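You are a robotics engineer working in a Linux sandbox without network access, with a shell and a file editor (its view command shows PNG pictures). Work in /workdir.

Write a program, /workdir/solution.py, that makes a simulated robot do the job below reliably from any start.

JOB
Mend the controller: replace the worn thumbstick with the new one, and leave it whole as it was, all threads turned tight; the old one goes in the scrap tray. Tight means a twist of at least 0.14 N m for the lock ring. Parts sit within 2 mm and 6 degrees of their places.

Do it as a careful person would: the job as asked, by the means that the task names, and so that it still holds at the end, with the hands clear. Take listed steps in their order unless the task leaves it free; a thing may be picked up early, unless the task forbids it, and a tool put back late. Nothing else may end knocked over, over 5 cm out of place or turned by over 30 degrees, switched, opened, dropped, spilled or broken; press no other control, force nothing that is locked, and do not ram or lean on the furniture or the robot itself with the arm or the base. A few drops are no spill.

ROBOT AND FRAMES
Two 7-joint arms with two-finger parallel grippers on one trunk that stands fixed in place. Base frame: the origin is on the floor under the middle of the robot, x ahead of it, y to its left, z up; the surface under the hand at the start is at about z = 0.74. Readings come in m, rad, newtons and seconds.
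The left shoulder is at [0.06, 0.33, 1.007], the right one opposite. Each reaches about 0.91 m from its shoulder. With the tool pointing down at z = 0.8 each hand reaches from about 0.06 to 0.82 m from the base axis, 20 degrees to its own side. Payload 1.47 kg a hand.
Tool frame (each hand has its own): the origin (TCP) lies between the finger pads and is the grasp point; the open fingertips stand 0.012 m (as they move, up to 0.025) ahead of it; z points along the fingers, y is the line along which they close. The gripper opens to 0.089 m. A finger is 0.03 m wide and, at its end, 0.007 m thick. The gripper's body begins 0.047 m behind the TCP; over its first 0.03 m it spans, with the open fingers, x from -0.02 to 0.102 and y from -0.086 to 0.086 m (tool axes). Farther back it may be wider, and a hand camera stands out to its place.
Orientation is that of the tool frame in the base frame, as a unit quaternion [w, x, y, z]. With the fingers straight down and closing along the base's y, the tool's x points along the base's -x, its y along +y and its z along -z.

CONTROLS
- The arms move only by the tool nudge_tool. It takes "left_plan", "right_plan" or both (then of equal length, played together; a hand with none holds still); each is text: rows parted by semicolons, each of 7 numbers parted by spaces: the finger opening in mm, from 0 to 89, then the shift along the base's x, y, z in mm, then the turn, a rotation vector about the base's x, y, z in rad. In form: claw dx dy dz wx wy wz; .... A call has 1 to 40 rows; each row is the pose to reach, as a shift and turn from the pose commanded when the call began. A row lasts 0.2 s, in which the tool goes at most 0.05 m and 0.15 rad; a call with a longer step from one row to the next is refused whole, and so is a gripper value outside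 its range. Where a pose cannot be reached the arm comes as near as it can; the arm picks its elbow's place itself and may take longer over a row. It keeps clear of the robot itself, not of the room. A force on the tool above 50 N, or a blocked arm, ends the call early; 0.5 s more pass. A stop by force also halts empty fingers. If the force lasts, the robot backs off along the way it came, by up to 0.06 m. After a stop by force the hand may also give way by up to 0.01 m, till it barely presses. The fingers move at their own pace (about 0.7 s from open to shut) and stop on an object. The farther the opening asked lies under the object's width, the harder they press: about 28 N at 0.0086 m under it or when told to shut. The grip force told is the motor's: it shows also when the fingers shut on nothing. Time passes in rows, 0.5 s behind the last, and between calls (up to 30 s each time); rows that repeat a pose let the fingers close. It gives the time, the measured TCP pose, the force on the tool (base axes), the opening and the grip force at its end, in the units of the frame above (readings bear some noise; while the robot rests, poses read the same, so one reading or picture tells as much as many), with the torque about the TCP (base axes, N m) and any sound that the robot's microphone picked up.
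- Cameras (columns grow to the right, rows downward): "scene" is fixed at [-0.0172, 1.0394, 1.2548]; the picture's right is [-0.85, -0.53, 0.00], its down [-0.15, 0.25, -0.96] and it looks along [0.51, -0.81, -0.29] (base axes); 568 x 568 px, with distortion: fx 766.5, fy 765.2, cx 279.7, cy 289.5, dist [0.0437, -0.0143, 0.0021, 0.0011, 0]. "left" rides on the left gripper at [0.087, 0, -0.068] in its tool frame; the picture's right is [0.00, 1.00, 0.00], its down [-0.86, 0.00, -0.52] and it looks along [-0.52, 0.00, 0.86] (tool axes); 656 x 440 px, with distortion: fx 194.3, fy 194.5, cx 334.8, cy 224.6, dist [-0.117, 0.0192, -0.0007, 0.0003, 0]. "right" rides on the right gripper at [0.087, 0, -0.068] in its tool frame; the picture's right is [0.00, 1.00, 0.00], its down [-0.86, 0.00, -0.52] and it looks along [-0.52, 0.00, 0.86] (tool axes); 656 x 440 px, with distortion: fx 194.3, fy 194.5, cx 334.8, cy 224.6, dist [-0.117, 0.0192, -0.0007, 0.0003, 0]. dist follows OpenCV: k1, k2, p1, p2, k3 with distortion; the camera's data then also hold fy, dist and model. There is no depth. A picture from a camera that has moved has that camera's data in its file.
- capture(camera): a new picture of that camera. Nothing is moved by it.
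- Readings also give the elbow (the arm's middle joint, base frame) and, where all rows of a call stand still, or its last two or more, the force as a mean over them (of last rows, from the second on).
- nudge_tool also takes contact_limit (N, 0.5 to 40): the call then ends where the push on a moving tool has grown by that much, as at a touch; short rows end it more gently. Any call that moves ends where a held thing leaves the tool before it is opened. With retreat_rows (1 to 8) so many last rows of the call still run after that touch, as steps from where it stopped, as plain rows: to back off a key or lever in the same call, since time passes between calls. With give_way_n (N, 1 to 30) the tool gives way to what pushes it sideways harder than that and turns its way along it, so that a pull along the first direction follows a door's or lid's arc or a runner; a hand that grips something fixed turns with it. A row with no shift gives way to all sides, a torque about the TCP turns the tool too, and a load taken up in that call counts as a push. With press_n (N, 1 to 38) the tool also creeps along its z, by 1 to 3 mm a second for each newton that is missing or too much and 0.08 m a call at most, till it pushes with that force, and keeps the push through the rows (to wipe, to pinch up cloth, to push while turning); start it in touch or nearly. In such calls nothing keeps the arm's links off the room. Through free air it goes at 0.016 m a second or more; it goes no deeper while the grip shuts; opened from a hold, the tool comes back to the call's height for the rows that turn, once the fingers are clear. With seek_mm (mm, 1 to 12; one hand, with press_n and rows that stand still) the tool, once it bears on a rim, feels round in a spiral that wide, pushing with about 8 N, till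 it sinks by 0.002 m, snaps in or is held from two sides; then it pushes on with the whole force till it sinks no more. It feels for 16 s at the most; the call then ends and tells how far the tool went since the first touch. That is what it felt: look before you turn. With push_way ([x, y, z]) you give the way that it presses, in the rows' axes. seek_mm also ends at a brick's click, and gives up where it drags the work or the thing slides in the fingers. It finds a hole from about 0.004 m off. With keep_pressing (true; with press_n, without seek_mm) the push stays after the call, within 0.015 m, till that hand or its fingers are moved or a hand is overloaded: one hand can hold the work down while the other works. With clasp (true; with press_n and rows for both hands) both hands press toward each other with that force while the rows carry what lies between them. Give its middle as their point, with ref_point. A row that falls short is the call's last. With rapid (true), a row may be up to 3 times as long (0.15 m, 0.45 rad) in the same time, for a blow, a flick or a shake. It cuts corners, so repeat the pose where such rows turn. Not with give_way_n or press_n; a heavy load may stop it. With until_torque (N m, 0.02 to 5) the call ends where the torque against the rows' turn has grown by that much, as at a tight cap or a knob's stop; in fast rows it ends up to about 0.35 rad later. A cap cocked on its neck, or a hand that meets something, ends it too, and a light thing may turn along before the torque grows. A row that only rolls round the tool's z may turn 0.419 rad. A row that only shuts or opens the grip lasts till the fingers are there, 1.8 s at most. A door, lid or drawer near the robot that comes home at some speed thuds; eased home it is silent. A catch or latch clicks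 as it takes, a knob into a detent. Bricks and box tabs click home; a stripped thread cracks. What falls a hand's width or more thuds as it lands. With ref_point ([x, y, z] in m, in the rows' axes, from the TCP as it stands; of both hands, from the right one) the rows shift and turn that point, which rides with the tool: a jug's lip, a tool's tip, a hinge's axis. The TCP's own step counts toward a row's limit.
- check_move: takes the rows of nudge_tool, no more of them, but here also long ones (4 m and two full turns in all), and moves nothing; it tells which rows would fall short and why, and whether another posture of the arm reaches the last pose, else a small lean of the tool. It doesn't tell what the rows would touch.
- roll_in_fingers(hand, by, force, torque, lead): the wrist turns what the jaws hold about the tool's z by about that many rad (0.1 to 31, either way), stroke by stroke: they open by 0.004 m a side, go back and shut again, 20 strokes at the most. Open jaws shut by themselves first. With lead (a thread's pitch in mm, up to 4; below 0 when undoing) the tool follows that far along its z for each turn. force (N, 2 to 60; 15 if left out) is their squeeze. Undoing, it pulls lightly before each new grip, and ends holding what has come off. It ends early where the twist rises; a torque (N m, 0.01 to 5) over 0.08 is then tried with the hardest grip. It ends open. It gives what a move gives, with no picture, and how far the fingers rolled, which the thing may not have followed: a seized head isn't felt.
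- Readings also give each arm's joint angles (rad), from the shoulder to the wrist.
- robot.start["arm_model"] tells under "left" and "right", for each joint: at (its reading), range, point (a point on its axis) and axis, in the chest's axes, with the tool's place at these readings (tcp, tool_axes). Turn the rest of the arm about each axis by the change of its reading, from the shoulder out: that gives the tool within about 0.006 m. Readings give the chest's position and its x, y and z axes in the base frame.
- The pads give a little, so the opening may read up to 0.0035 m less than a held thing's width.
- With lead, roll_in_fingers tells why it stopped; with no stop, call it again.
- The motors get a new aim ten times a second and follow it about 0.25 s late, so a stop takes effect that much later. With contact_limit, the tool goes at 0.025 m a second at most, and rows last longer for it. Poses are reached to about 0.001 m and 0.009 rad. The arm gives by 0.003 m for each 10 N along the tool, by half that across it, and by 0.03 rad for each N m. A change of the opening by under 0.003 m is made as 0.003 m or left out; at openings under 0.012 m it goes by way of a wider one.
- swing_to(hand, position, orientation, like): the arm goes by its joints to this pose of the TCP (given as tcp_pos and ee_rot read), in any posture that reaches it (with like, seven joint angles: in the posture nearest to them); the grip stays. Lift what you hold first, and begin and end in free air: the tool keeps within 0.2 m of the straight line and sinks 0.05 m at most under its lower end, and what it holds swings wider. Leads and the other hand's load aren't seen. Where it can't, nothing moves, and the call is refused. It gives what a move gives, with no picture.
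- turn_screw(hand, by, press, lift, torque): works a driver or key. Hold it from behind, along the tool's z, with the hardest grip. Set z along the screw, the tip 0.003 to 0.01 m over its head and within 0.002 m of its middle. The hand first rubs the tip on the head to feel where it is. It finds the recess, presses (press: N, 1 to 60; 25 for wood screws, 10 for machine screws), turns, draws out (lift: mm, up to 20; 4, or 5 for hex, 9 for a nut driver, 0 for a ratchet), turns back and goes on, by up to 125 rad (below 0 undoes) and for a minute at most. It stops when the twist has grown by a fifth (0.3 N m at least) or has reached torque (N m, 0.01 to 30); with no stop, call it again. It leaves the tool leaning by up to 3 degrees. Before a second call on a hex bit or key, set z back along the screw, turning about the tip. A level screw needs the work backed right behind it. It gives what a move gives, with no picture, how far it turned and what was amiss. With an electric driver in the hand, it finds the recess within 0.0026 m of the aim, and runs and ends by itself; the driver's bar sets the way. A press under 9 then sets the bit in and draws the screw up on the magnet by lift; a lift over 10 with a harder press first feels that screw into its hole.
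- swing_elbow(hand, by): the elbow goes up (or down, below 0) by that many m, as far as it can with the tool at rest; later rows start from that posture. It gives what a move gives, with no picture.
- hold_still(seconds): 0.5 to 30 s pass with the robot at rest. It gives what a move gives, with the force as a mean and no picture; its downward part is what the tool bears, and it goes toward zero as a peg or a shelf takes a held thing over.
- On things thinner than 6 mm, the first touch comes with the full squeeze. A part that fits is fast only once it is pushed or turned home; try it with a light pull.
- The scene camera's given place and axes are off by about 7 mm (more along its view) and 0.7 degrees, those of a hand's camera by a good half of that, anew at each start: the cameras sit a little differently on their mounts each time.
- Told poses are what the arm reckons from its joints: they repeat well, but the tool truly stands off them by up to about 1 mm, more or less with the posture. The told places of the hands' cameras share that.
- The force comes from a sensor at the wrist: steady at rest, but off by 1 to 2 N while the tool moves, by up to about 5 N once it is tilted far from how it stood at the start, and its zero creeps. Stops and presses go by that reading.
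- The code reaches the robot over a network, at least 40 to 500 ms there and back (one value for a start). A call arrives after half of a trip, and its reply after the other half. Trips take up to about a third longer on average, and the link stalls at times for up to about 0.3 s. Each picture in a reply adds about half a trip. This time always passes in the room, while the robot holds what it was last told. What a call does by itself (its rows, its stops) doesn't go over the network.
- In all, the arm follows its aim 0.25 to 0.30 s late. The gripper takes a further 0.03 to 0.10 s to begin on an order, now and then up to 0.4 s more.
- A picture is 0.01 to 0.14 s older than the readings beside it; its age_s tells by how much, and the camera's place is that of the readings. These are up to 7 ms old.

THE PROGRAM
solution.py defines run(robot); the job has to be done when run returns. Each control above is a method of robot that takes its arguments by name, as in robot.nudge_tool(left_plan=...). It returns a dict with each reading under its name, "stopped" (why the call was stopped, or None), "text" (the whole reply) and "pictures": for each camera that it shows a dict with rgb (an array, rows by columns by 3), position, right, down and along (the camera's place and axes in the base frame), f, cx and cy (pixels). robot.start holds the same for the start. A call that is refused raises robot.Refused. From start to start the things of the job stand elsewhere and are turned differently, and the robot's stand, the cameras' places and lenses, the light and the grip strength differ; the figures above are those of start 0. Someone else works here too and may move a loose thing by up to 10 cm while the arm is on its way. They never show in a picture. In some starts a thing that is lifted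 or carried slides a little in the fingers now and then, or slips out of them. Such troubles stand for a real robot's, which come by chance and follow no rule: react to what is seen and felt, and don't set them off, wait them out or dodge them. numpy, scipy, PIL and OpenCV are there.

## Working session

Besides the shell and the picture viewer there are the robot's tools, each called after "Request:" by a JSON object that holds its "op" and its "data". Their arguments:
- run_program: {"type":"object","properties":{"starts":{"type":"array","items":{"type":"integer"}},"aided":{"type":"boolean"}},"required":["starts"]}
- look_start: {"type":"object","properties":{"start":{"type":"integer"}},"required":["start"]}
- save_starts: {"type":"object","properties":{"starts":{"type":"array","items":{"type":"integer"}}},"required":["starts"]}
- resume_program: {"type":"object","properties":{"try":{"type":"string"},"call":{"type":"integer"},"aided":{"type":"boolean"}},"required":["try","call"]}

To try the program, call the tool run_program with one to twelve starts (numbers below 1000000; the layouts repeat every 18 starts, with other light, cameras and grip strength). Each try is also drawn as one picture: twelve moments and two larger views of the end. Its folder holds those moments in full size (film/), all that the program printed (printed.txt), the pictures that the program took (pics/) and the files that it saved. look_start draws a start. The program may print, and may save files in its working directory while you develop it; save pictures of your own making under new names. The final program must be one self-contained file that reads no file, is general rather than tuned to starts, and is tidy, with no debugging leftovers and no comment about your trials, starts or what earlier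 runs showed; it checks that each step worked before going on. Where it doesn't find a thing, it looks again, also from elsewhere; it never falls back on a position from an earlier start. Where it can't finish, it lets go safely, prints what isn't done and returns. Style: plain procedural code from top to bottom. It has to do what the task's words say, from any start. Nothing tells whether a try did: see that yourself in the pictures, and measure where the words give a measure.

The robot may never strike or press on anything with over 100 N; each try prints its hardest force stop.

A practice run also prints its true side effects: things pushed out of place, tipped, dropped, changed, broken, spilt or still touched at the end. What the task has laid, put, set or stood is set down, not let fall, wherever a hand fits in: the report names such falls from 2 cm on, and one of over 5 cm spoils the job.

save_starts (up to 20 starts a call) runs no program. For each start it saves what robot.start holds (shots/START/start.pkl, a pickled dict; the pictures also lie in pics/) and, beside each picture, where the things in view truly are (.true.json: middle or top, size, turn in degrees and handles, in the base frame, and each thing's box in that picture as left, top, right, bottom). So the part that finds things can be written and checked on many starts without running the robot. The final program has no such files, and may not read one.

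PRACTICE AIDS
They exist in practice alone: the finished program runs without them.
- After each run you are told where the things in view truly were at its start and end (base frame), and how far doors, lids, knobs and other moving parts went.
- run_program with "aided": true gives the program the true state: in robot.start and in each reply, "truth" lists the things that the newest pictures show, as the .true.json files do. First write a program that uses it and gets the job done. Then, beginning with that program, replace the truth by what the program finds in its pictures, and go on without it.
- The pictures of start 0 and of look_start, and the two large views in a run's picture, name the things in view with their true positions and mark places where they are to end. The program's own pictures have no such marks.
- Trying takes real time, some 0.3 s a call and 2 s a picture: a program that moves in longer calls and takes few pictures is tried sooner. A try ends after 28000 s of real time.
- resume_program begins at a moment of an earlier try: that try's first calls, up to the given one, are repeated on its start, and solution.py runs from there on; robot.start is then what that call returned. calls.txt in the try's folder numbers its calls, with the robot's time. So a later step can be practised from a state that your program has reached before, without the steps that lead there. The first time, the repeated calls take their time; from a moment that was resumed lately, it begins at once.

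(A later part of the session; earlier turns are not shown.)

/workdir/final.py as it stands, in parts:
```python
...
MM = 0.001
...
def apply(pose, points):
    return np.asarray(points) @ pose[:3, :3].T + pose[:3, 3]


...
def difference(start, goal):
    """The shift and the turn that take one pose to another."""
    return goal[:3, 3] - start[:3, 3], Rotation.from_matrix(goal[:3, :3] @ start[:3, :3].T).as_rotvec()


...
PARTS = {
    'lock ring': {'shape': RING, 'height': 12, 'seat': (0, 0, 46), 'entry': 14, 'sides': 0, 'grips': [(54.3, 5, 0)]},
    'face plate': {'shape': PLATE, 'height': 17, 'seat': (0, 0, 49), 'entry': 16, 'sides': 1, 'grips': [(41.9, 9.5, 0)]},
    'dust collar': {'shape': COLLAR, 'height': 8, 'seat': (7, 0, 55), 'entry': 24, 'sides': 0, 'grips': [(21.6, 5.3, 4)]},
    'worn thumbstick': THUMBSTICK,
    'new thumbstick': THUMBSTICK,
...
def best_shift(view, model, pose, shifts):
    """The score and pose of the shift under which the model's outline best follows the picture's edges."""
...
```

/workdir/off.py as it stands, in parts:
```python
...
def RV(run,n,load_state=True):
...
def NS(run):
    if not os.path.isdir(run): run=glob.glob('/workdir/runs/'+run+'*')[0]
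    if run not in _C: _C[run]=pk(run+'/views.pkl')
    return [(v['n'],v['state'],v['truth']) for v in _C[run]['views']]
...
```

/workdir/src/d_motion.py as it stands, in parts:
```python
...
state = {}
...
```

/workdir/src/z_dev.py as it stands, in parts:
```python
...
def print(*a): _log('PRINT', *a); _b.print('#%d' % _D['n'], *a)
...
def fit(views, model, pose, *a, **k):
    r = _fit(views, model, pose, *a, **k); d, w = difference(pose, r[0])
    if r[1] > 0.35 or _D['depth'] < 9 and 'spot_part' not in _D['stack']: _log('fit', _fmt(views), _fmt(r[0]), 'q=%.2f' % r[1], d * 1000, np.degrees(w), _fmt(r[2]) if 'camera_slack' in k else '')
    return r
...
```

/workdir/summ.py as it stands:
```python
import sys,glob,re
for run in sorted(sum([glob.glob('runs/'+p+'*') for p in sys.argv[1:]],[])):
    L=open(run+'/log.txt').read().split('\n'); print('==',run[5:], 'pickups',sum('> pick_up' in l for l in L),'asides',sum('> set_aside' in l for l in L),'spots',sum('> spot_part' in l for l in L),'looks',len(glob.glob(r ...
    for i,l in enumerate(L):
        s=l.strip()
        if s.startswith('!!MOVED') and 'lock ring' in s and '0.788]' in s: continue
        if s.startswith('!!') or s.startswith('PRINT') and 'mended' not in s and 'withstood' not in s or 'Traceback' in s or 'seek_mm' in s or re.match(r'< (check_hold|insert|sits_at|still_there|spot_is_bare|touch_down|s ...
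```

Request:
{"op": "run_program", "data": {"starts": [0,1,5,7,8,9,109,110,111,112,113,114], "aided": true}}

```text
start 0: the program ran to its end; ended at 503 s after 195 calls; force stops 0; side effects: none; picture: runs/014_start0/film.png
truly, at the start (base frame, m): new thumbstick middle [0.713, 0.22, 0.756], turned 160.0 degrees; face plate middle [0.675, 0.14, 0.798], turned -90.0 degrees; lock ring middle [0.675, 0.14, 0.788], turned -90.0 degrees; worn thumbstick middle [0.682, 0.14, 0.8], turned -90.0 degrees; scrap tray top [0.581, -0.006, 0.744], turned -85.0 degrees; scrap tray middle [0.581, -0.006, 0.753], turned -85.0 degrees
truly, at the end (base frame, m): new thumbstick middle [0.682, 0.14, 0.801], turned 92.0 degrees; face plate middle [0.675, 0.14, 0.798], turned -90.0 degrees; lock ring middle [0.675, 0.14, 0.788], turned -90.0 degrees; worn thumbstick middle [0.577, -0.003, 0.76], turned -123.0 degrees; scrap tray top [0.581, -0.006, 0.744], turned -85.0 degrees; leaflet middle [0.908, 0.118, 0.873], turned -84.0 degrees; scrap tray middle [0.581, -0.006, 0.753], turned -85.0 degrees
#194 The lock ring is tight: it withstood 0.25 N m.
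#194 The controller is mended.

start 1: the program ran to its end; ended at 601 s after 206 calls; force stops 0; side effects: none; picture: runs/014_start1/film.png
truly, at the start (base frame, m): new thumbstick middle [0.581, -0.005, 0.756], turned 81.0 degrees; face plate middle [0.625, 0.14, 0.798], turned -90.0 degrees; lock ring middle [0.625, 0.14, 0.788], turned -90.0 degrees; worn thumbstick middle [0.632, 0.14, 0.8], turned -90.0 degrees; scrap tray top [0.642, -0.126, 0.744], turned 78.0 degrees
truly, at the end (base frame, m): new thumbstick middle [0.632, 0.14, 0.8], turned 92.0 degrees; face plate middle [0.625, 0.141, 0.798], turned -90.0 degrees; lock ring middle [0.625, 0.14, 0.788], turned -91.0 degrees; worn thumbstick middle [0.637, -0.12, 0.76], turned -128.0 degrees; scrap tray top [0.642, -0.126, 0.744], turned 78.0 degrees; leaflet middle [0.863, 0.057, 0.873], turned -106.0 degrees; scrap tray middle [0.642, -0.126, 0.753], turned 78.0 degrees
#205 The lock ring is tight: it withstood 0.54 N m.
#205 The controller is mended.

start 5: the program ran to its end; ended at 531 s after 225 calls; force stops 0; side effects: none; picture: runs/014_start5/film.png
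truly, at the start (base frame, m): new thumbstick middle [0.706, -0.094, 0.756], turned -179.0 degrees; face plate middle [0.625, -0.01, 0.798], turned -90.0 degrees; lock ring middle [0.625, -0.01, 0.788], turned -90.0 degrees; worn thumbstick middle [0.632, -0.01, 0.8], turned -90.0 degrees; scrap tray top [0.65, -0.195, 0.744], turned -91.0 degrees; scrap tray middle [0.65, -0.195, 0.753], turned -91.0 degrees
truly, at the end (base frame, m): new thumbstick middle [0.632, -0.01, 0.801], turned 179.0 degrees; face plate middle [0.625, -0.01, 0.798], turned -90.0 degrees; lock ring middle [0.625, -0.01, 0.788], turned -87.0 degrees; worn thumbstick middle [0.647, -0.191, 0.76], turned -131.0 degrees; scrap tray top [0.65, -0.195, 0.744], turned -91.0 degrees; leaflet middle [0.846, -0.091, 0.873], turned -95.0 degrees; scrap tray middle [0.65, -0.195, 0.753], turned -91.0 degrees
#224 The lock ring is tight: it withstood 0.22 N m.
#224 The controller is mended.

start 7: the program ran to its end; ended at 542 s after 235 calls; force stops 0; side effects: none; picture: runs/014_start7/film.png
truly, at the start (base frame, m): new thumbstick middle [0.775, 0.024, 0.756], turned -179.0 degrees; face plate middle [0.725, 0.14, 0.798], turned -90.0 degrees; lock ring middle [0.725, 0.14, 0.788], turned -90.0 degrees; worn thumbstick middle [0.732, 0.14, 0.8], turned -90.0 degrees; scrap tray top [0.691, -0.106, 0.744], turned 3.0 degrees; scrap tray middle [0.691, -0.106, 0.753], turned 3.0 degrees
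truly, at the end (base frame, m): new thumbstick middle [0.732, 0.14, 0.801], turned 180.0 degrees; face plate middle [0.725, 0.14, 0.798], turned -90.0 degrees; lock ring middle [0.725, 0.14, 0.788], turned -90.0 degrees; worn thumbstick middle [0.684, -0.102, 0.76], turned -124.0 degrees; scrap tray top [0.692, -0.106, 0.744], turned 3.0 degrees; leaflet middle [0.945, 0.032, 0.873], turned -97.0 degrees; scrap tray middle [0.692, -0.106, 0.753], turned 3.0 degrees
#234 The lock ring is tight: it withstood 0.23 N m.
#234 The controller is mended.

start 8: the program ran to its end; ended at 635 s after 244 calls; force stops 0; side effects: none; picture: runs/014_start8/film.png
truly, at the start (base frame, m): new thumbstick middle [0.651, -0.017, 0.756], turned -159.0 degrees; dust collar middle [0.632, 0.04, 0.799], turned -90.0 degrees; face plate middle [0.625, 0.04, 0.798], turned -90.0 degrees; lock ring middle [0.625, 0.04, 0.788], turned -90.0 degrees; worn thumbstick middle [0.632, 0.04, 0.8], turned -90.0 degrees; scrap tray top [0.608, -0.154, 0.744], turned -105.0 degrees; scrap tray middle [0.608, -0.154, 0.753], turned -105.0 degrees
truly, at the end (base frame, m): new thumbstick middle [0.632, 0.04, 0.801], turned -179.0 degrees; dust collar middle [0.632, 0.04, 0.799], turned -90.0 degrees; face plate middle [0.625, 0.04, 0.798], turned -90.0 degrees; lock ring middle [0.625, 0.04, 0.788], turned -112.0 degrees; worn thumbstick middle [0.605, -0.15, 0.76], turned -131.0 degrees; scrap tray top [0.608, -0.154, 0.744], turned -105.0 degrees; scrap tray middle [0.608, -0.154, 0.753], turned -105.0 degrees; leaflet middle [0.874, -0.07, 0.873], turned -77.0 degrees
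#243 The lock ring is tight: it withstood 0.21 N m.
#243 The controller is mended.

start 9: the program ran to its end; ended at 502 s after 212 calls; force stops 0; side effects: none; picture: runs/014_start9/film.png
truly, at the start (base frame, m): new thumbstick middle [0.53, 0.227, 0.756], turned 86.0 degrees; face plate middle [0.575, 0.09, 0.798], turned -90.0 degrees; lock ring middle [0.575, 0.09, 0.788], turned -90.0 degrees; worn thumbstick middle [0.582, 0.09, 0.8], turned -90.0 degrees; scrap tray top [0.473, -0.205, 0.744], turned 138.0 degrees; scrap tray middle [0.473, -0.205, 0.753], turned 138.0 degrees; leaflet middle [0.812, 0.031, 0.873], turned -85.0 degrees
truly, at the end (base frame, m): new thumbstick middle [0.582, 0.09, 0.801], turned 1.0 degrees; face plate middle [0.575, 0.089, 0.798], turned -89.0 degrees; lock ring middle [0.575, 0.09, 0.788], turned -80.0 degrees; worn thumbstick middle [0.47, -0.193, 0.76], turned -142.0 degrees; scrap tray top [0.473, -0.205, 0.744], turned 138.0 degrees; leaflet middle [0.812, 0.031, 0.873], turned -85.0 degrees; scrap tray middle [0.473, -0.205, 0.753], turned 138.0 degrees
#211 The lock ring is tight: it withstood 0.29 N m.
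#211 The controller is mended.

start 109: the program ran to its end; ended at 500 s after 207 calls; force stops 0; side effects: none; picture: runs/014_start109/film.png
truly, at the start (base frame, m): new thumbstick middle [0.581, -0.005, 0.756], turned 81.0 degrees; face plate middle [0.625, 0.14, 0.798], turned -90.0 degrees; lock ring middle [0.625, 0.14, 0.788], turned -90.0 degrees; worn thumbstick middle [0.632, 0.14, 0.8], turned -90.0 degrees; scrap tray top [0.642, -0.126, 0.744], turned 78.0 degrees; scrap tray middle [0.642, -0.126, 0.753], turned 78.0 degrees
truly, at the end (base frame, m): new thumbstick middle [0.632, 0.14, 0.801], turned 88.0 degrees; face plate middle [0.626, 0.14, 0.798], turned -90.0 degrees; lock ring middle [0.625, 0.14, 0.788], turned -91.0 degrees; worn thumbstick middle [0.636, -0.125, 0.76], turned -128.0 degrees; scrap tray top [0.642, -0.126, 0.744], turned 78.0 degrees; leaflet middle [0.863, 0.057, 0.873], turned -106.0 degrees; scrap tray middle [0.642, -0.126, 0.753], turned 78.0 degrees
#206 The lock ring is tight: it withstood 0.24 N m.
#206 The controller is mended.

start 110: the program ran to its end; ended at 551 s after 234 calls; force stops 0; side effects: none; picture: runs/014_start110/film.png
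truly, at the start (base frame, m): new thumbstick middle [0.535, 0.025, 0.756], turned 61.0 degrees; face plate middle [0.625, 0.09, 0.798], turned -90.0 degrees; lock ring middle [0.625, 0.09, 0.788], turned -90.0 degrees; worn thumbstick middle [0.632, 0.09, 0.8], turned -90.0 degrees; scrap tray top [0.601, -0.104, 0.744], turned -43.0 degrees; scrap tray middle [0.601, -0.104, 0.753], turned -43.0 degrees
truly, at the end (base frame, m): new thumbstick middle [0.632, 0.09, 0.801], turned 91.0 degrees; face plate middle [0.625, 0.09, 0.798], turned -89.0 degrees; lock ring middle [0.625, 0.09, 0.788], turned -87.0 degrees; worn thumbstick middle [0.6, -0.099, 0.76], turned -129.0 degrees; scrap tray top [0.601, -0.104, 0.744], turned -43.0 degrees; scrap tray middle [0.601, -0.104, 0.753], turned -43.0 degrees; leaflet middle [0.869, -0.048, 0.873], turned -99.0 degrees
#233 The lock ring is tight: it withstood 0.22 N m.
#233 The controller is mended.

start 111: the program ran to its end; ended at 626 s after 244 calls; force stops 0; side effects: none; picture: runs/014_start111/film.png
truly, at the start (base frame, m): new thumbstick middle [0.517, -0.048, 0.756], turned 174.0 degrees; face plate middle [0.625, 0.09, 0.798], turned -90.0 degrees; lock ring middle [0.625, 0.09, 0.788], turned -90.0 degrees; worn thumbstick middle [0.632, 0.09, 0.8], turned -90.0 degrees; scrap tray top [0.677, -0.04, 0.744], turned -91.0 degrees
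truly, at the end (base frame, m): new thumbstick middle [0.632, 0.09, 0.801], turned -179.0 degrees; face plate middle [0.625, 0.09, 0.798], turned -90.0 degrees; lock ring middle [0.625, 0.09, 0.788], turned -88.0 degrees; worn thumbstick middle [0.667, -0.039, 0.76], turned -121.0 degrees; scrap tray top [0.677, -0.04, 0.744], turned -91.0 degrees; scrap tray middle [0.677, -0.04, 0.753], turned -91.0 degrees; leaflet middle [0.855, 0.031, 0.873], turned -84.0 degrees
#243 The lock ring is tight: it withstood 0.22 N m.
#243 The controller is mended.

start 112: the program ran to its end; ended at 575 s after 210 calls; force stops 0; side effects: none; picture: runs/014_start112/film.png
truly, at the start (base frame, m): new thumbstick middle [0.614, 0.023, 0.756], turned 138.0 degrees; face plate middle [0.675, 0.14, 0.798], turned -90.0 degrees; lock ring middle [0.675, 0.14, 0.788], turned -90.0 degrees; worn thumbstick middle [0.682, 0.14, 0.8], turned -90.0 degrees; scrap tray top [0.635, -0.149, 0.744], turned 169.0 degrees; scrap tray middle [0.635, -0.149, 0.753], turned 169.0 degrees
truly, at the end (base frame, m): new thumbstick middle [0.682, 0.14, 0.801], turned 180.0 degrees; face plate middle [0.676, 0.14, 0.798], turned -89.0 degrees; lock ring middle [0.675, 0.14, 0.788], turned -90.0 degrees; worn thumbstick middle [0.636, -0.146, 0.76], turned -129.0 degrees; scrap tray top [0.635, -0.15, 0.744], turned 169.0 degrees; leaflet middle [0.871, 0.239, 0.873], turned -76.0 degrees; scrap tray middle [0.635, -0.15, 0.753], turned 169.0 degrees
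#209 The lock ring is tight: it withstood 0.25 N m.
#209 The controller is mended.

start 113: the program ran to its end; ended at 560 s after 230 calls; force stops 0; side effects: none; picture: runs/014_start113/film.png
truly, at the start (base frame, m): new thumbstick middle [0.706, -0.094, 0.756], turned -179.0 degrees; dust collar middle [0.632, -0.01, 0.799], turned -90.0 degrees; face plate middle [0.625, -0.01, 0.798], turned -90.0 degrees; lock ring middle [0.625, -0.01, 0.788], turned -90.0 degrees; worn thumbstick middle [0.632, -0.01, 0.8], turned -90.0 degrees; scrap tray top [0.65, -0.195, 0.744], turned -91.0 degrees; scrap tray middle [0.65, -0.195, 0.753], turned -91.0 degrees
truly, at the end (base frame, m): new thumbstick middle [0.632, -0.009, 0.801], turned -180.0 degrees; dust collar middle [0.632, -0.009, 0.799], turned -106.0 degrees; face plate middle [0.625, -0.009, 0.798], turned -90.0 degrees; lock ring middle [0.625, -0.01, 0.788], turned -89.0 degrees; worn thumbstick middle [0.651, -0.197, 0.76], turned -132.0 degrees; scrap tray top [0.65, -0.195, 0.744], turned -91.0 degrees; leaflet middle [0.846, -0.091, 0.873], turned -95.0 degrees; scrap tray middle [0.65, -0.195, 0.753], turned -91.0 degrees
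#229 The lock ring is tight: it withstood 0.25 N m.
#229 The controller is mended.

start 114: the program ran to its end; ended at 517 s after 215 calls; force stops 0; side effects: none; picture: runs/014_start114/film.png
truly, at the start (base frame, m): new thumbstick middle [0.482, -0.099, 0.756], turned -148.0 degrees; face plate middle [0.625, 0.09, 0.798], turned -90.0 degrees; lock ring middle [0.625, 0.09, 0.788], turned -90.0 degrees; worn thumbstick middle [0.632, 0.09, 0.8], turned -90.0 degrees; scrap tray top [0.677, -0.08, 0.744], turned -16.0 degrees; scrap tray middle [0.677, -0.08, 0.753], turned -16.0 degrees
truly, at the end (base frame, m): new thumbstick middle [0.632, 0.09, 0.801], turned 179.0 degrees; face plate middle [0.625, 0.09, 0.798], turned -90.0 degrees; lock ring middle [0.625, 0.09, 0.788], turned -88.0 degrees; worn thumbstick middle [0.671, -0.081, 0.76], turned -124.0 degrees; scrap tray top [0.677, -0.08, 0.744], turned -16.0 degrees; scrap tray middle [0.677, -0.08, 0.753], turned -16.0 degrees; leaflet middle [0.879, 0.025, 0.873], turned -86.0 degrees
#214 The lock ring is tight: it withstood 0.25 N m.
#214 The controller is mended.
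```

```bash
cd /workdir; python summ.py 014;  sed -n '/> tighten_ring/,$p' runs/014_start8/log.txt | cut -c1-220; sed -n '/> tighten_ring/,/< ring_twist/p' runs/014_start1/log.txt | cut -c1-220
```

```text
== 014_start0 pickups 4 asides 3 spots 8 looks 37
   < check_hold False 0.1s T [0.537, 0.26, 0.834] -90.0 0 <[-3.1 -0.1 31.9] yaw 0.2 up 178.0>
== 014_start1 pickups 4 asides 3 spots 8 looks 37
   #116 t=357.3 nudge <[635.5 140.5 813.7] yaw 2.3 up 179.2> F [0.5, -0.2, 0.3] Tz 0.01 gap 0.0171 28.0 q7 0.361 stopped in row 4 (left hand): it sank and bears again, or is
== 014_start109 pickups 4 asides 3 spots 9 looks 38
== 014_start110 pickups 5 asides 4 spots 9 looks 41
== 014_start111 pickups 5 asides 4 spots 9 looks 42
   #124 t=337.7 nudge <[636.5  91.7 820.9] yaw 0.2 up 178.8> F [1.0, 0.1, 0.8] Tz 0.0 gap 0.0168 27.7 q7 0.412 stopped in row 4 (left hand): it sank and bears again, or is h
   < insert False 34.8s T [0.632, 0.091, 0.841] -180.0 1
== 014_start112 pickups 4 asides 3 spots 9 looks 38
== 014_start113 pickups 5 asides 4 spots 9 looks 41
== 014_start114 pickups 4 asides 3 spots 10 looks 40
   !!MOVED #134 dust collar [0.423, 0.09, 0.744] -90.0 -> [0.413, 0.015, 0.744] -91.0 0 tcp [0.4269, 0.0894, 0.7832]
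   < still_there False 0.0s T [0.413, 0.015, 0.744] -91.0 0
== 014_start5 pickups 5 asides 4 spots 12 looks 44
   < check_hold False 0.1s T [0.514, 0.115, 0.835] -90.0 1 <[-2.7  0.1 31.4] yaw 0.3 up 178.0>
== 014_start7 pickups 5 asides 4 spots 9 looks 41
== 014_start8 pickups 6 asides 5 spots 10 looks 46
   < check_hold False 0.1s T [0.633, 0.04, 0.841] 175.0 1 <[-1.9  0.1 30.2] yaw 1.1 up 177.9>
   < insert False 5.6s T [0.633, 0.04, 0.841] 175.0 1
   #225 t=550.3 nudge <[628.4  40.1 805.1] yaw -0.1 up 178.5> F [0.0, 0.0, 0.4] Tz 0.01 gap 0.0544 23.6 q7 0.552 stopped in row 4 (left hand): it sank and bears again, or is
   !!SLIDE #225 lock ring [ 0.2   0.33 16.9 ] [-3.06  0.13 13.18] [0.625, 0.04, 0.792] -93.0 0 0.0544
== 014_start9 pickups 4 asides 3 spots 10 looks 40
   !!MOVED #101 new thumbstick [0.53, 0.227, 0.756] 86.0 -> [0.592, 0.189, 0.756] 86.0 0 tcp [0.5346, 0.2267, 0.8074]
   < still_there False 0.0s T [0.592, 0.189, 0.756] 86.0 0
> tighten_ring ()
  > reach_into_controller (lock ring, <[624.7  39.7 786. ] yaw 0.0 up 0.0>)
    #230 t=557.6 nudge <[628.7  39.9 855.2] yaw -0.1 up 179.7> F [0.1, 0.0, 0.1] Tz 0.01 gap 0.0664 0.0 q7 0.555   
    #231 t=559.3 nudge <[625.   39.9 855.1] yaw 0.5 up 179.7> F [0.3, 0.2, 0.3] Tz 0.0 gap 0.0664 0.1 q7 0.564   
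    #232 t=561.1 nudge <[624.5  39.8 845.2] yaw -0.1 up 179.7> F [0.1, 0.0, 0.3] Tz -0.01 gap 0.0664 0.1 q7 0.56   {'contact_limit': 6}
    #233 t=566.3 nudge <[625.1  39.2 808.8] yaw -0.1 up 179.7> F [0.1, 0.1, 0.4] Tz 0.01 gap 0.0664 0.0 q7 0.564   {'contact_limit': 4}
    #234 t=567.9 nudge <[623.8  40.2 809. ] yaw -0.1 up 179.7> F [0.3, 0.1, 0.3] Tz 0.0 gap 0.0664 0.0 q7 0.56   {'contact_limit': 8}
    #235 t=569.6 nudge <[624.7  39.3 808.8] yaw -0.2 up 179.7> F [0.1, 0.0, 0.2] Tz 0.0 gap 0.0664 0.2 q7 0.562   {'contact_limit': 8}
  < reach_into_controller True 9.6s T [0.625, 0.04, 0.792] -93.0 0 
  #236 t=618.7 roll_ <[624.4  39.9 806.5] yaw -149.1 up 179.5> F [0.1, 0.0, 0.3] Tz -0.01 gap 0.068 0.0 q7 -1.874 the twist at the wrist rose to the torque asked for [('fingers rolled', 12.235), ('strokes', 6)] 
  > ring_twist ()
    #237 t=620.0 nudge <[624.4  39.8 806.6] yaw -149.1 up 179.5> F [0.0, -0.1, 0.2] Tz 0.01 gap 0.0536 23.7 q7 -1.874   
    #238 t=621.6 nudge <[624.4  39.8 806.6] yaw -149.1 up 179.6> F [0.0, 0.1, 0.2] Tz 0.22 gap 0.0536 23.9 q7 -1.874   
    #239 t=622.8 nudge <[624.4  39.9 806.5] yaw -149.7 up 179.6> F [0.1, 0.1, 0.2] Tz -0.01 gap 0.066 0.2 q7 -1.883   
  < ring_twist 0.21 5.6s  
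  > sits_at (lock ring, <[624.7  39.7 782. ] yaw 0.0 up 0.0>)
    #240 t=625.7 nudge <[624.   39.2 854.8] yaw -149.7 up 179.6> F [0.1, 0.2, 0.4] Tz -0.01 gap 0.066 0.1 q7 -1.904   
    #241 t=629.1 nudge <[624.6  39.2 854.9] yaw -75.0 up 179.4> F [-0.2, 0.0, 0.2] Tz 0.0 gap 0.066 0.1 q7 -0.709   
    #242 t=632.6 nudge <[628.1  40.  854.9] yaw 0.0 up 179.9> F [0.1, 0.1, 0.4] Tz -0.01 gap 0.066 0.0 q7 0.508   
    fit (view#243) <[624.6  39.8 782.3] yaw 0.0 up 0.2> q=0.50 [-0.09  0.07  0.33] [0.21 0.14 0.  ] 
  < sits_at True 7.8s T [0.625, 0.04, 0.788] -112.0 0 
  PRINT The lock ring is tight: it withstood 0.21 N m.
< tighten_ring None 79.4s  
PRINT The controller is mended.
#244 t=635.0 nudge <[627.8  40.1 955.2] yaw 0.0 up 179.9> F [0.0, 0.1, 0.4] Tz 0.0 gap 0.066 0.1 q7 0.501   
END new thumbstick [0.632, 0.04, 0.801] -179.0 0
END dust collar [0.632, 0.04, 0.799] -90.0 0
END face plate [0.625, 0.04, 0.798] -90.0 0
END lock ring [0.625, 0.04, 0.788] -112.0 0
END worn thumbstick [0.605, -0.15, 0.76] -131.0 0
END scrap tray [0.608, -0.154, 0.753] -105.0 0
END leaflet [0.874, -0.07, 0.873] -77.0 0
> tighten_ring ()
  > reach_into_controller (lock ring, <[624.6 140.7 785.2] yaw 0.1 up 0.0>)
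    #189 t=515.2 nudge <[628.5 140.7 854.3] yaw 0.3 up 180.0> F [0.2, -0.3, -0.2] Tz 0.0 gap 0.0665 0.1 q7 0.347   
    #190 t=517.1 nudge <[625.  140.4 854.2] yaw -0.2 up 180.0> F [0.4, -0.5, -0.2] Tz 0.0 gap 0.0665 0.1 q7 0.342   
    #191 t=519.2 nudge <[624.9 140.6 844.3] yaw 0.5 up 179.9> F [0.3, -0.5, -0.1] Tz 0.01 gap 0.0665 0.1 q7 0.351   {'contact_limit': 6}
    #192 t=524.6 nudge <[623.8 141.1 808.1] yaw -0.1 up 179.9> F [0.3, -0.5, 0.0] Tz 0.01 gap 0.0665 0.1 q7 0.344   {'contact_limit': 4}
    #193 t=526.5 nudge <[624.2 140.2 808.2] yaw -0.1 up 179.9> F [0.2, -0.4, -0.1] Tz 0.0 gap 0.0665 0.1 q7 0.346   {'contact_limit': 8}
    #194 t=528.3 nudge <[624.8 141.6 808.2] yaw 0.5 up 179.9> F [0.3, -0.6, -0.1] Tz 0.0 gap 0.0665 0.0 q7 0.351   {'contact_limit': 8}
    #195 t=530.1 nudge <[625.2 140.3 808.1] yaw -0.1 up 179.5> F [0.2, -0.6, -0.1] Tz 0.0 gap 0.0665 0.1 q7 0.351   {'contact_limit': 8}
    #196 t=531.9 nudge <[624.2 140.2 808.2] yaw 0.3 up 179.9> F [0.2, -0.5, -0.1] Tz 0.0 gap 0.0665 0.0 q7 0.354   {'contact_limit': 8}
  < reach_into_controller True 15.8s T [0.625, 0.14, 0.792] -89.0 0 
  #197 t=580.7 roll_ <[624.5 139.8 806.1] yaw -131.3 up 179.6> F [0.2, -0.5, 0.0] Tz 0.01 gap 0.0684 0.0 q7 -1.745 the twist at the wrist rose to the torque asked for [('fingers rolled', 12.043), ('strokes', 6)] 
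  > ring_twist ()
    #198 t=582.2 nudge <[624.4 139.9 806.2] yaw -131.3 up 179.6> F [-0.3, -0.2, 0.2] Tz 0.01 gap 0.054 28.2 q7 -1.745   
    #199 t=584.1 nudge <[624.4 139.9 806.2] yaw -131.4 up 179.5> F [0.2, -0.5, -0.2] Tz 0.2 gap 0.054 27.8 q7 -1.747   
    #200 t=585.9 nudge <[624.5 139.9 806.2] yaw -131.6 up 179.6> F [0.0, -0.8, -0.1] Tz 0.55 gap 0.054 28.1 q7 -1.751   
    #201 t=587.3 nudge <[624.5 139.9 806.2] yaw -132.7 up 179.6> F [0.0, -0.4, -0.1] Tz 0.01 gap 0.0665 0.1 q7 -1.766   
  < ring_twist 0.54 10.0s  
```

```bash
cd /workdir; grep -il "slip\|lost\|drop" runs/0{07,08,09,10}*/printed.txt runs/0{07,08,09,10}*/log.txt 2>/dev/null; grep -h "SLIDE\|MOVED" runs/010*/*.txt | cut -c1-200 | head -30; sed -n '/> insert/,/< insert/p' runs/014_start8/log.txt | tail -28 | cut -c1-200; awk '/> insert/{c++} c==1{print} /< insert/{if(c==1)exit}' runs/014_start111/log.txt | cut -c1-190
```

```text
runs/010_start8/printed.txt
runs/010_start8/log.txt
   !!SLIDE #152 t=227.3 dust collar [-3.7 -0.3 23.1] -> [-3.4 -0.5 20.7] [0.49, 0.149, 0.831] -74.0 0 gap 0.0208
   !!SLIDE #152 t=227.3 dust collar [-3.7 -0.3 23.1] -> [-3.4 -0.5 20.7] [0.49, 0.149, 0.831] -74.0 0 gap 0.0208
   !!SLIDE #37 t=114.6 lock ring [ 0.5  1.2 17.3] -> [ 1.  -1.2 17.5] [0.625, 0.039, 0.834] -83.0 1 gap 0.0544
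   !!SLIDE #37 t=114.6 lock ring [ 0.5  1.2 17.3] -> [ 1.  -1.2 17.5] [0.625, 0.039, 0.834] -83.0 1 gap 0.0544
   !!MOVED #99 t=196.3 worn thumbstick [0.689, -0.166, 0.762] -129.0 -> [0.681, -0.15, 0.752] -144.0 95 tcp [0.6849, -0.1633, 0.7769]
   !!MOVED #99 t=196.3 worn thumbstick [0.689, -0.166, 0.762] -129.0 -> [0.681, -0.15, 0.752] -144.0 95 tcp [0.6849, -0.1633, 0.7769]
   !!MOVED #141 t=230.7 dust collar [0.442, 0.2, 0.744] -90.0 -> [0.487, 0.245, 0.744] -90.0 0 tcp [0.4471, 0.2, 0.8021]
   !!MOVED #142 t=231.7 dust collar [0.487, 0.245, 0.744] -90.0 -> [0.505, 0.262, 0.744] -90.0 0 tcp [0.4454, 0.1999, 0.8017]
   !!MOVED #141 t=230.7 dust collar [0.442, 0.2, 0.744] -90.0 -> [0.487, 0.245, 0.744] -90.0 0 tcp [0.4471, 0.2, 0.8021]
   !!MOVED #142 t=231.7 dust collar [0.487, 0.245, 0.744] -90.0 -> [0.505, 0.262, 0.744] -90.0 0 tcp [0.4454, 0.1999, 0.8017]
   !!SLIDE #37 t=108.1 lock ring [-0.2  1.6 19. ] -> [ 1.  -0.1 19.1] [0.625, -0.01, 0.832] -86.0 0 gap 0.0542
   !!MOVED #104 t=170.1 new thumbstick [0.706, -0.094, 0.756] -179.0 -> [0.719, -0.05, 0.756] -179.0 0 tcp [0.7005, -0.0902, 0.817]
   !!SLIDE #37 t=108.1 lock ring [-0.2  1.6 19. ] -> [ 1.  -0.1 19.1] [0.625, -0.01, 0.832] -86.0 0 gap 0.0542
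   !!MOVED #104 t=170.1 new thumbstick [0.706, -0.094, 0.756] -179.0 -> [0.719, -0.05, 0.756] -179.0 0 tcp [0.7005, -0.0902, 0.817]
   !!SLIDE #75 t=161.0 dust collar [-4.   0.1 22.4] -> [-15.7   4.4 107.2] [0.429, 0.145, 0.744] -123.0 2 gap 0.0176
   !!SLIDE #75 t=161.0 dust collar [-4.   0.1 22.4] -> [-15.7   4.4 107.2] [0.429, 0.145, 0.744] -123.0 2 gap 0.0176
    #202 t=492.8 nudge <[624.8  39.9 815.6] yaw 0.1 up 179.8> F [0.0, -0.1, 0.1] Tz 0.0 gap 0.054 0.0 q7 0.583   
    released face plate [0.625, 0.04, 0.798] -90.0 0
    > sits_at (face plate, <[624.7  39.7 789. ] yaw 0.0 up 0.0>)
      #203 t=495.5 nudge <[624.4  39.6 855.4] yaw 0.1 up 179.8> F [0.1, -0.2, 0.0] Tz -0.01 gap 0.054 0.1 q7 0.574   
      #204 t=497.1 nudge <[628.6  39.9 855.2] yaw 0.1 up 179.8> F [0.1, -0.1, -0.1] Tz 0.01 gap 0.054 0.1 q7 0.571   
      fit (view#205) <[624.8  39.7 788.9] yaw 0.2 up 0.5> q=0.57 [ 0.05 -0.04 -0.12] [0.22 0.47 0.18] 
    < sits_at True 5.2s T [0.625, 0.04, 0.798] -90.0 0 
  < insert True 28.6s  
  > insert ()
    #220 t=526.9 nudge <[623.8  39.9 855. ] yaw 0.1 up 179.9> F [0.1, 0.0, 0.2] Tz 0.0 gap 0.0544 23.8 q7 0.565   
    > check_hold (view#221)
      fit (view#221) <[-0.1  0.  22.3] yaw 0.0 up 179.7> q=0.75 [-0.38  0.01 -0.31] [-0.04 -0.03  0.  ] 
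      fit (view#221) <[-0.2 -0.  22.4] yaw 0.0 up 179.5> q=0.75 [-0.07 -0.   -0.15] [-0.27 -0.14  0.  ] 
    < check_hold True 0.1s T [0.624, 0.04, 0.838] -91.0 0 <[-0.1  0.  22.3] yaw 0.0 up 179.7>
    #222 t=529.1 nudge <[625.2  39.9 855.2] yaw 0.1 up 179.9> F [0.0, 0.0, 0.1] Tz 0.01 gap 0.0544 23.8 q7 0.564   {'contact_limit': 8}
    #223 t=533.9 nudge <[624.4  39.7 822.3] yaw 0.1 up 179.9> F [0.1, -0.1, 0.3] Tz 0.0 gap 0.0544 24.0 q7 0.571   {'contact_limit': 4}
    #224 t=536.7 nudge <[625.8  39.4 811.9] yaw -0.3 up 179.8> F [0.0, 0.1, 0.6] Tz 0.02 gap 0.0544 22.9 q7 0.562 stopped in row 10 touch   {'contact_limit': 5}
    #225 t=550.3 nudge <[628.4  40.1 805.1] yaw -0.1 up 178.5> F [0.0, 0.0, 0.4] Tz 0.01 gap 0.0544 23.6 q7 0.552 stopped in row 4 (left hand): it sank and bears again, or is held from two sides; the 
    ["left joints allow a turn about the tool's z of: [4.014, -2.793]", 'the left tool went since the first touch: [0.0029, 0.0004, -0.0031]', 'stopped in row 4 (left hand): it sank and bears again, o
    !!SLIDE #225 lock ring [ 0.2   0.33 16.9 ] [-3.06  0.13 13.18] [0.625, 0.04, 0.792] -93.0 0 0.0544
    #226 t=551.5 nudge <[628.4  40.1 805.1] yaw -0.1 up 178.5> F [0.0, 0.0, 0.0] Tz 0.0 gap 0.0664 0.0 q7 0.552   
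    released lock ring [0.625, 0.04, 0.792] -93.0 0
    > sits_at (lock ring, <[624.7  39.7 786. ] yaw 0.0 up 0.0>)
      #227 t=554.5 nudge <[628.6  39.9 854.8] yaw -0.1 up 178.5> F [0.0, 0.1, 0.3] Tz -0.01 gap 0.0664 0.0 q7 0.543   
      #228 t=556.1 nudge <[628.7  40.  855.3] yaw -0.1 up 179.7> F [0.0, 0.0, 0.2] Tz 0.01 gap 0.0664 0.1 q7 0.553   
      fit (view#229) <[624.7  39.8 785.4] yaw 0.0 up 0.4> q=0.48 [ 0.01  0.05 -0.61] [ 0.11  0.35 -0.  ] 
    < sits_at True 4.6s T [0.625, 0.04, 0.792] -93.0 0 
  < insert True 47.9s  
  > insert ()
    #117 t=317.7 nudge <[636.6  89.8 856.1] yaw 4.1 up 179.7> F [-0.4, 0.4, 0.1] Tz 0.02 gap 0.0168 27.7 q7 0.485   
    > check_hold (view#118)
      fit (view#118) <[-3.  -0.  31.7] yaw 3.4 up 179.4> q=0.60 [ 0.94 -0.    1.05] [ 0.05 -0.19 -0.57] 
      fit (view#118) <[-3.1 -0.  33. ] yaw 0.9 up 177.1> q=0.71 [ 0.94 -0.03 -1.65] [ 0.22 -2.49 -3.05] 
    < check_hold True 0.1s T [0.631, 0.089, 0.839] -176.0 0 <[-3.  -0.  31.7] yaw 3.4 up 179.4>
    #119 t=319.9 nudge <[636.5  90.1 857. ] yaw 4.1 up 179.7> F [-0.5, 0.5, 0.2] Tz 0.02 gap 0.0168 28.4 q7 0.485   {'contact_limit': 8}
    #120 t=324.7 nudge <[636.7  90.1 825.3] yaw 3.6 up 179.8> F [-0.3, 0.2, 0.2] Tz 0.01 gap 0.0168 28.2 q7 0.471   {'contact_limit': 4}
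    #121 t=326.4 nudge <[636.   91.  824.1] yaw 3.6 up 179.8> F [-0.2, 0.3, 0.1] Tz 0.01 gap 0.0168 28.0 q7 0.471   {'contact_limit': 8}
    #122 t=328.0 nudge <[636.1  90.1 824.6] yaw 3.7 up 179.5> F [-0.2, 0.1, -0.2] Tz 0.01 gap 0.0168 28.1 q7 0.473   {'contact_limit': 8}
    #123 t=330.0 nudge <[637.1  90.6 820.9] yaw 3.0 up 179.9> F [1.4, 0.7, 0.9] Tz 0.0 gap 0.0168 27.7 q7 0.464 stopped in row 6 touch c  {'contact_limit': 5}
    #124 t=337.7 nudge <[636.5  91.7 820.9] yaw 0.2 up 178.8> F [1.0, 0.1, 0.8] Tz 0.0 gap 0.0168 27.7 q7 0.412 stopped in row 4 (left hand): it sank and bears again, or is held from two sid
    ["left joints allow a turn about the tool's z of: [3.84, -3.142]", 'the left tool went since the first touch: [-0.0006, 0.0014, 0.0]', 'stopped in row 4 (left hand): it sank and bears ag
    #125 t=340.4 nudge <[636.6  91.6 857.4] yaw 0.2 up 178.8> F [0.0, 0.3, 0.1] Tz 0.0 gap 0.0168 27.9 q7 0.41   
  < insert False 34.8s T [0.632, 0.091, 0.841] -180.0 1 
```

```bash
cd /workdir; cat > t15.py <<'EOF'
from off import *
import collections
R=collections.defaultdict(list)
MID={'lock ring':6,'face plate':8.5,'dust collar':3.8,'new thumbstick':16.3,'worn thumbstick':16.3}
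for run in sorted(glob.glob('runs/01[34]*')):
    for n,st,T in NS(run):
        if st['held']:
            v=RV(run,n); name=st['held']; part=PARTS[name]; picked=state['in_hand']
            w=dict(v,camera=np.linalg.inv(v['tool'])@v['camera'],tool=np.eye(4))
            tr=apply(np.linalg.inv(v['tool']),T[name]['centre'])*1000-apply(picked,(0,0,MID[name]*MM))*1000
            _,p=best_shift(w,part['shape'],picked,np.outer(np.arange(-2,8.1,.25),[0,0,MM]))
            p,q,_=fit([w],part['shape'],p,(0,0.3*MM,3*MM,0,0,0.01*bool(part['sides'])))
            p2,q2,_=fit([w],part['shape'],p,(3*MM,0.3*MM,3*MM,0,0,0.01*bool(part['sides'])))
            p3,q3,_=fit([w],part['shape'],p,(3*MM,0.3*MM,3*MM,0,.1,0.01*bool(part['sides'])))
            row=[*tr,T[name]['tilt'],*difference(picked,p)[0]*1000,q,*difference(picked,p2)[0][::2]*1000,q2,np.degrees(difference(picked,p3)[1][1]),q3]
            R[name+(' cap' if picked[2,3]>.04 else '')].append(row)
            if abs(row[6])>1.3 or abs(tr[2])>1.6 or q<0.45: print(run[5:],n,name,np.array(row))
for k,r in R.items(): print(k,len(r),'\n  mean',np.mean(r,0),'\n  std ',np.std(r,0),'\n  min ',np.min(r,0))
EOF
python t15.py
```

```text
013_start100 103 worn thumbstick [ 0.63 -0.51  0.12  0.    0.   -0.    1.75  0.58  1.9  -0.26  0.69  1.33  0.71]
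013_start102 46 lock ring [-0.9  -0.23 -1.24  0.    0.    0.34 -1.81  0.68 -0.19 -1.68  0.73 -0.57  0.75]
014_start1 44 lock ring [ 0.9   0.37 -1.43  0.    0.   -0.04 -1.35  0.74  0.41 -1.67  0.77 -0.88  0.81]
014_start111 118 new thumbstick [-1.86  0.53  2.7   0.    0.    0.04  2.    0.57  0.72  1.37  0.59  1.91  0.62]
014_start113 43 lock ring [-0.24 -0.18  1.76  1.    0.   -0.07  1.34  0.76  0.4   1.02  0.79 -0.29  0.79]
014_start114 119 new thumbstick [-0.05 -0.23  1.51  0.    0.   -0.02  2.27  0.59  0.59  1.71  0.6   3.05  0.71]
014_start9 44 lock ring [ 0.56  0.43 -0.44  0.    0.    0.24  1.57  0.64  0.84  0.87  0.77 -0.47  0.78]
lock ring 42 
  mean [ 0.08 -0.01  0.06  0.33  0.    0.05 -0.15  0.7   0.06 -0.2   0.72 -0.39  0.74] 
  std  [0.68 0.51 0.74 0.47 0.   0.15 0.65 0.06 0.41 0.64 0.06 0.41 0.05] 
  min  [-1.81 -0.84 -1.43  0.    0.   -0.22 -1.81  0.53 -1.01 -1.68  0.54 -1.56  0.58]
face plate 42 
  mean [ 0.21  0.05 -0.22  0.02  0.   -0.01  0.25  0.57 -0.48  0.51  0.62 -1.12  0.65] 
  std  [0.62 0.55 0.58 0.15 0.   0.13 0.28 0.05 1.19 0.83 0.06 0.75 0.04] 
  min  [-0.98 -0.95 -1.39  0.    0.   -0.29 -0.24  0.49 -2.31 -0.67  0.52 -2.37  0.57]
dust collar 42 
  mean [ 0.01  0.03 -0.26  0.05  0.    0.06  0.16  0.76  0.14  0.02  0.78 -1.8   0.84] 
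  std  [0.6  0.54 0.52 0.21 0.   0.11 0.31 0.05 0.43 0.48 0.04 0.3  0.03] 
  min  [-1.28 -1.17 -1.4   0.    0.   -0.18 -0.56  0.62 -1.22 -0.7   0.68 -2.44  0.71]
worn thumbstick 21 
  mean [ 0.05 -0.03 -0.21  5.62  0.    0.04  0.57  0.6   1.35 -0.71  0.67  1.16  0.69] 
  std  [0.63 0.7  0.43 6.64 0.   0.13 0.45 0.04 0.4  0.31 0.04 0.98 0.04] 
  min  [-1.22 -1.61 -1.07  0.    0.   -0.38 -0.75  0.53  0.61 -1.44  0.58 -0.81  0.63]
new thumbstick cap 10 
  mean [ 0.04 -0.09 -0.36  0.3   0.    0.02  0.25  0.57 -0.03  0.29  0.6  -0.01  0.6 ] 
  std  [0.5  0.45 0.39 0.46 0.   0.13 0.24 0.06 0.57 0.65 0.05 0.48 0.04] 
  min  [-0.65 -0.99 -0.9   0.    0.   -0.2  -0.06  0.47 -1.2  -0.7   0.51 -0.69  0.51]
new thumbstick 25 
  mean [-0.17  0.04 -0.07  0.12  0.    0.07  0.33  0.58  0.87 -0.37  0.63  1.75  0.66] 
  std  [0.79 0.71 0.89 0.43 0.   0.14 0.61 0.05 0.57 0.72 0.05 1.06 0.04] 
  min  [-2.21 -0.98 -1.04  0.    0.   -0.17 -0.38  0.52 -0.35 -1.42  0.53 -0.88  0.61]
```

```bash
cd /workdir; grep -n -B12 -A6 "SLIDE #75" runs/010_start8/log.txt | cut -c1-220; sed -n 66,80p runs/010_start8/calls.txt; sed -n '/> unscrew_ring/,/< unscrew_ring/p' runs/014_start1/log.txt | tail -7 | cut -c1-250
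```

```text
1-[ 0.534 -0.258  1.152] [0.323, 0.052, -0.183, 1.445, 0.014, 1.646, -2.609] [0.127, -0.3182, 1.2967]
2-over #4 t=8.9 [499.2  49.3 999.5] [0.004 0.004 0.   ] F [-0.1, 0.1, 0.1] Tz 0.0 gap 0.0888 0.1  q7 0.543 
3-ring #32 t=48.4 [625.1  39.7 805.1] [ 0.     0.004 -0.002] F [-0.1, 0.0, 0.3] Tz -0.01 gap 0.068 0.1  q7 0.346 
4-       roll_in_fingers ['fingers rolled: -15.184', 'strokes: 6', 'stopped: it has come off its thread and is still held']
5-undo #34 t=110.7 [624.8  40.  814.9] [-0.005  0.022  2.62 ] F [-0.2, 0.1, 0.0] Tz -0.02 gap 0.0544 23.3 it has come off its thread and is still held q7 2.848 
6-      T lock ring [0.625, 0.04, 0.797] 60.0 0 [0.791, 0.803]
7-       nudge_tool ["stopped in row 6 (left hand): the force on the tool changed by as much as was asked; the commanded pose now lies on the row's line, as far along as the tool got"]
8-down ring #42 t=121.0 [625.6 150.3 764.4] [-0.002 -0.002  0.002] F [-0.1, 0.0, 0.3] Tz -0.01 gap 0.0544 23.5 stopped in row 6 (left hand): the force on the tool changed by as much q7 0.278 
9-plate #53 t=133.4 [624.1  40.4 818.5] [-0.004  0.004 -0.006] F [-0.2, 0.0, 0.1] Tz 0.0 gap 0.042 23.5  q7 0.456 
10-       nudge_tool ["stopped in row 6 (left hand): the force on the tool changed by as much as was asked; the commanded pose now lies on the row's line, as far along as the tool got"]
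11-down plate #60 t=141.6 [535.5 149.3 769.5] [0.006 0.    0.   ] F [0.0, 0.0, 0.4] Tz 0.0 gap 0.042 24.0 stopped in row 6 (left hand): the force on the tool changed by as much q7 0.351 
12-collar #71 t=156.1 [635.9  40.1 821.4] [-0.002 -0.006  0.   ] F [0.0, -0.1, 0.0] Tz 0.01 gap 0.0216 18.2  q7 0.464 
13:   !!SLIDE #75 t=161.0 dust collar [-4.   0.1 22.4] -> [-15.7   4.4 107.2] [0.429, 0.145, 0.744] -123.0 2 gap 0.0176
14-   !!LOST dust collar ['stopped in row 6 (left hand): the held thing left the tool; the commanded pose is now the measured one'] stopped in row 6 (left hand): the held thing left the tool; the commanded pose is now th
15-      T new thumbstick [0.651, -0.017, 0.756] -159.0 0 [0.74, 0.773]
16-      T dust collar [0.43, 0.145, 0.744] -123.0 0 [0.74, 0.748]
17-      T face plate [0.537, 0.149, 0.749] -90.0 0 [0.74, 0.757]
18-      T lock ring [0.626, 0.151, 0.746] -90.0 0 [0.74, 0.752]
19-      T worn thumbstick [0.632, 0.04, 0.801] -90.0 0 [0.784, 0.817]
66 150.1 s nudge_tool
67 151.2 s nudge_tool
68 152.2 s nudge_tool
69 152.5 s capture
70 154.6 s nudge_tool
71 156.1 s nudge_tool
72 156.4 s capture
73 158.4 s nudge_tool
74 158.7 s capture
75 161.0 s nudge_tool
76 162.8 s hold_still
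77 163.1 s capture
78 163.5 s capture
79 164.8 s nudge_tool
80 165.1 s capture
  #38 t=153.3 roll_ <[624.2 140.4 813.9] yaw 170.1 up 179.7> F [0.1, 0.0, -0.3] Tz 0.01 gap 0.0543 27.6 q7 3.051 it has come off its thread and is still held [('fingers rolled', -15.533), ('strokes', 6)] 
  !!MOVED #38 lock ring [0.625, 0.14, 0.788] -90.0 -> [0.625, 0.14, 0.798] 80.0 1 tcp [0.6242, 0.1404, 0.8139]
  > shut_on (lock ring, <[624.2 140.5 790. ] yaw 170.1 up 0.3>, 0.0543)
    #39 t=154.6 nudge <[624.1 140.4 813.7] yaw 170.1 up 179.7> F [0.1, 0.1, -0.3] Tz 0.01 gap 0.0543 27.6 q7 3.051   
  < shut_on True 2.6s T [0.625, 0.14, 0.798] 80.0 1 <[-0.1  0.  23.7] yaw -0.0 up 179.9>
  #40 t=157.4 nudge <[623.9 140.1 854.3] yaw 170.1 up 179.7> F [0.2, 0.2, -0.3] Tz 0.01 gap 0.0543 27.4 q7 3.058   
< unscrew_ring None 108.4s T [0.624, 0.14, 0.838] 80.0 1 
```

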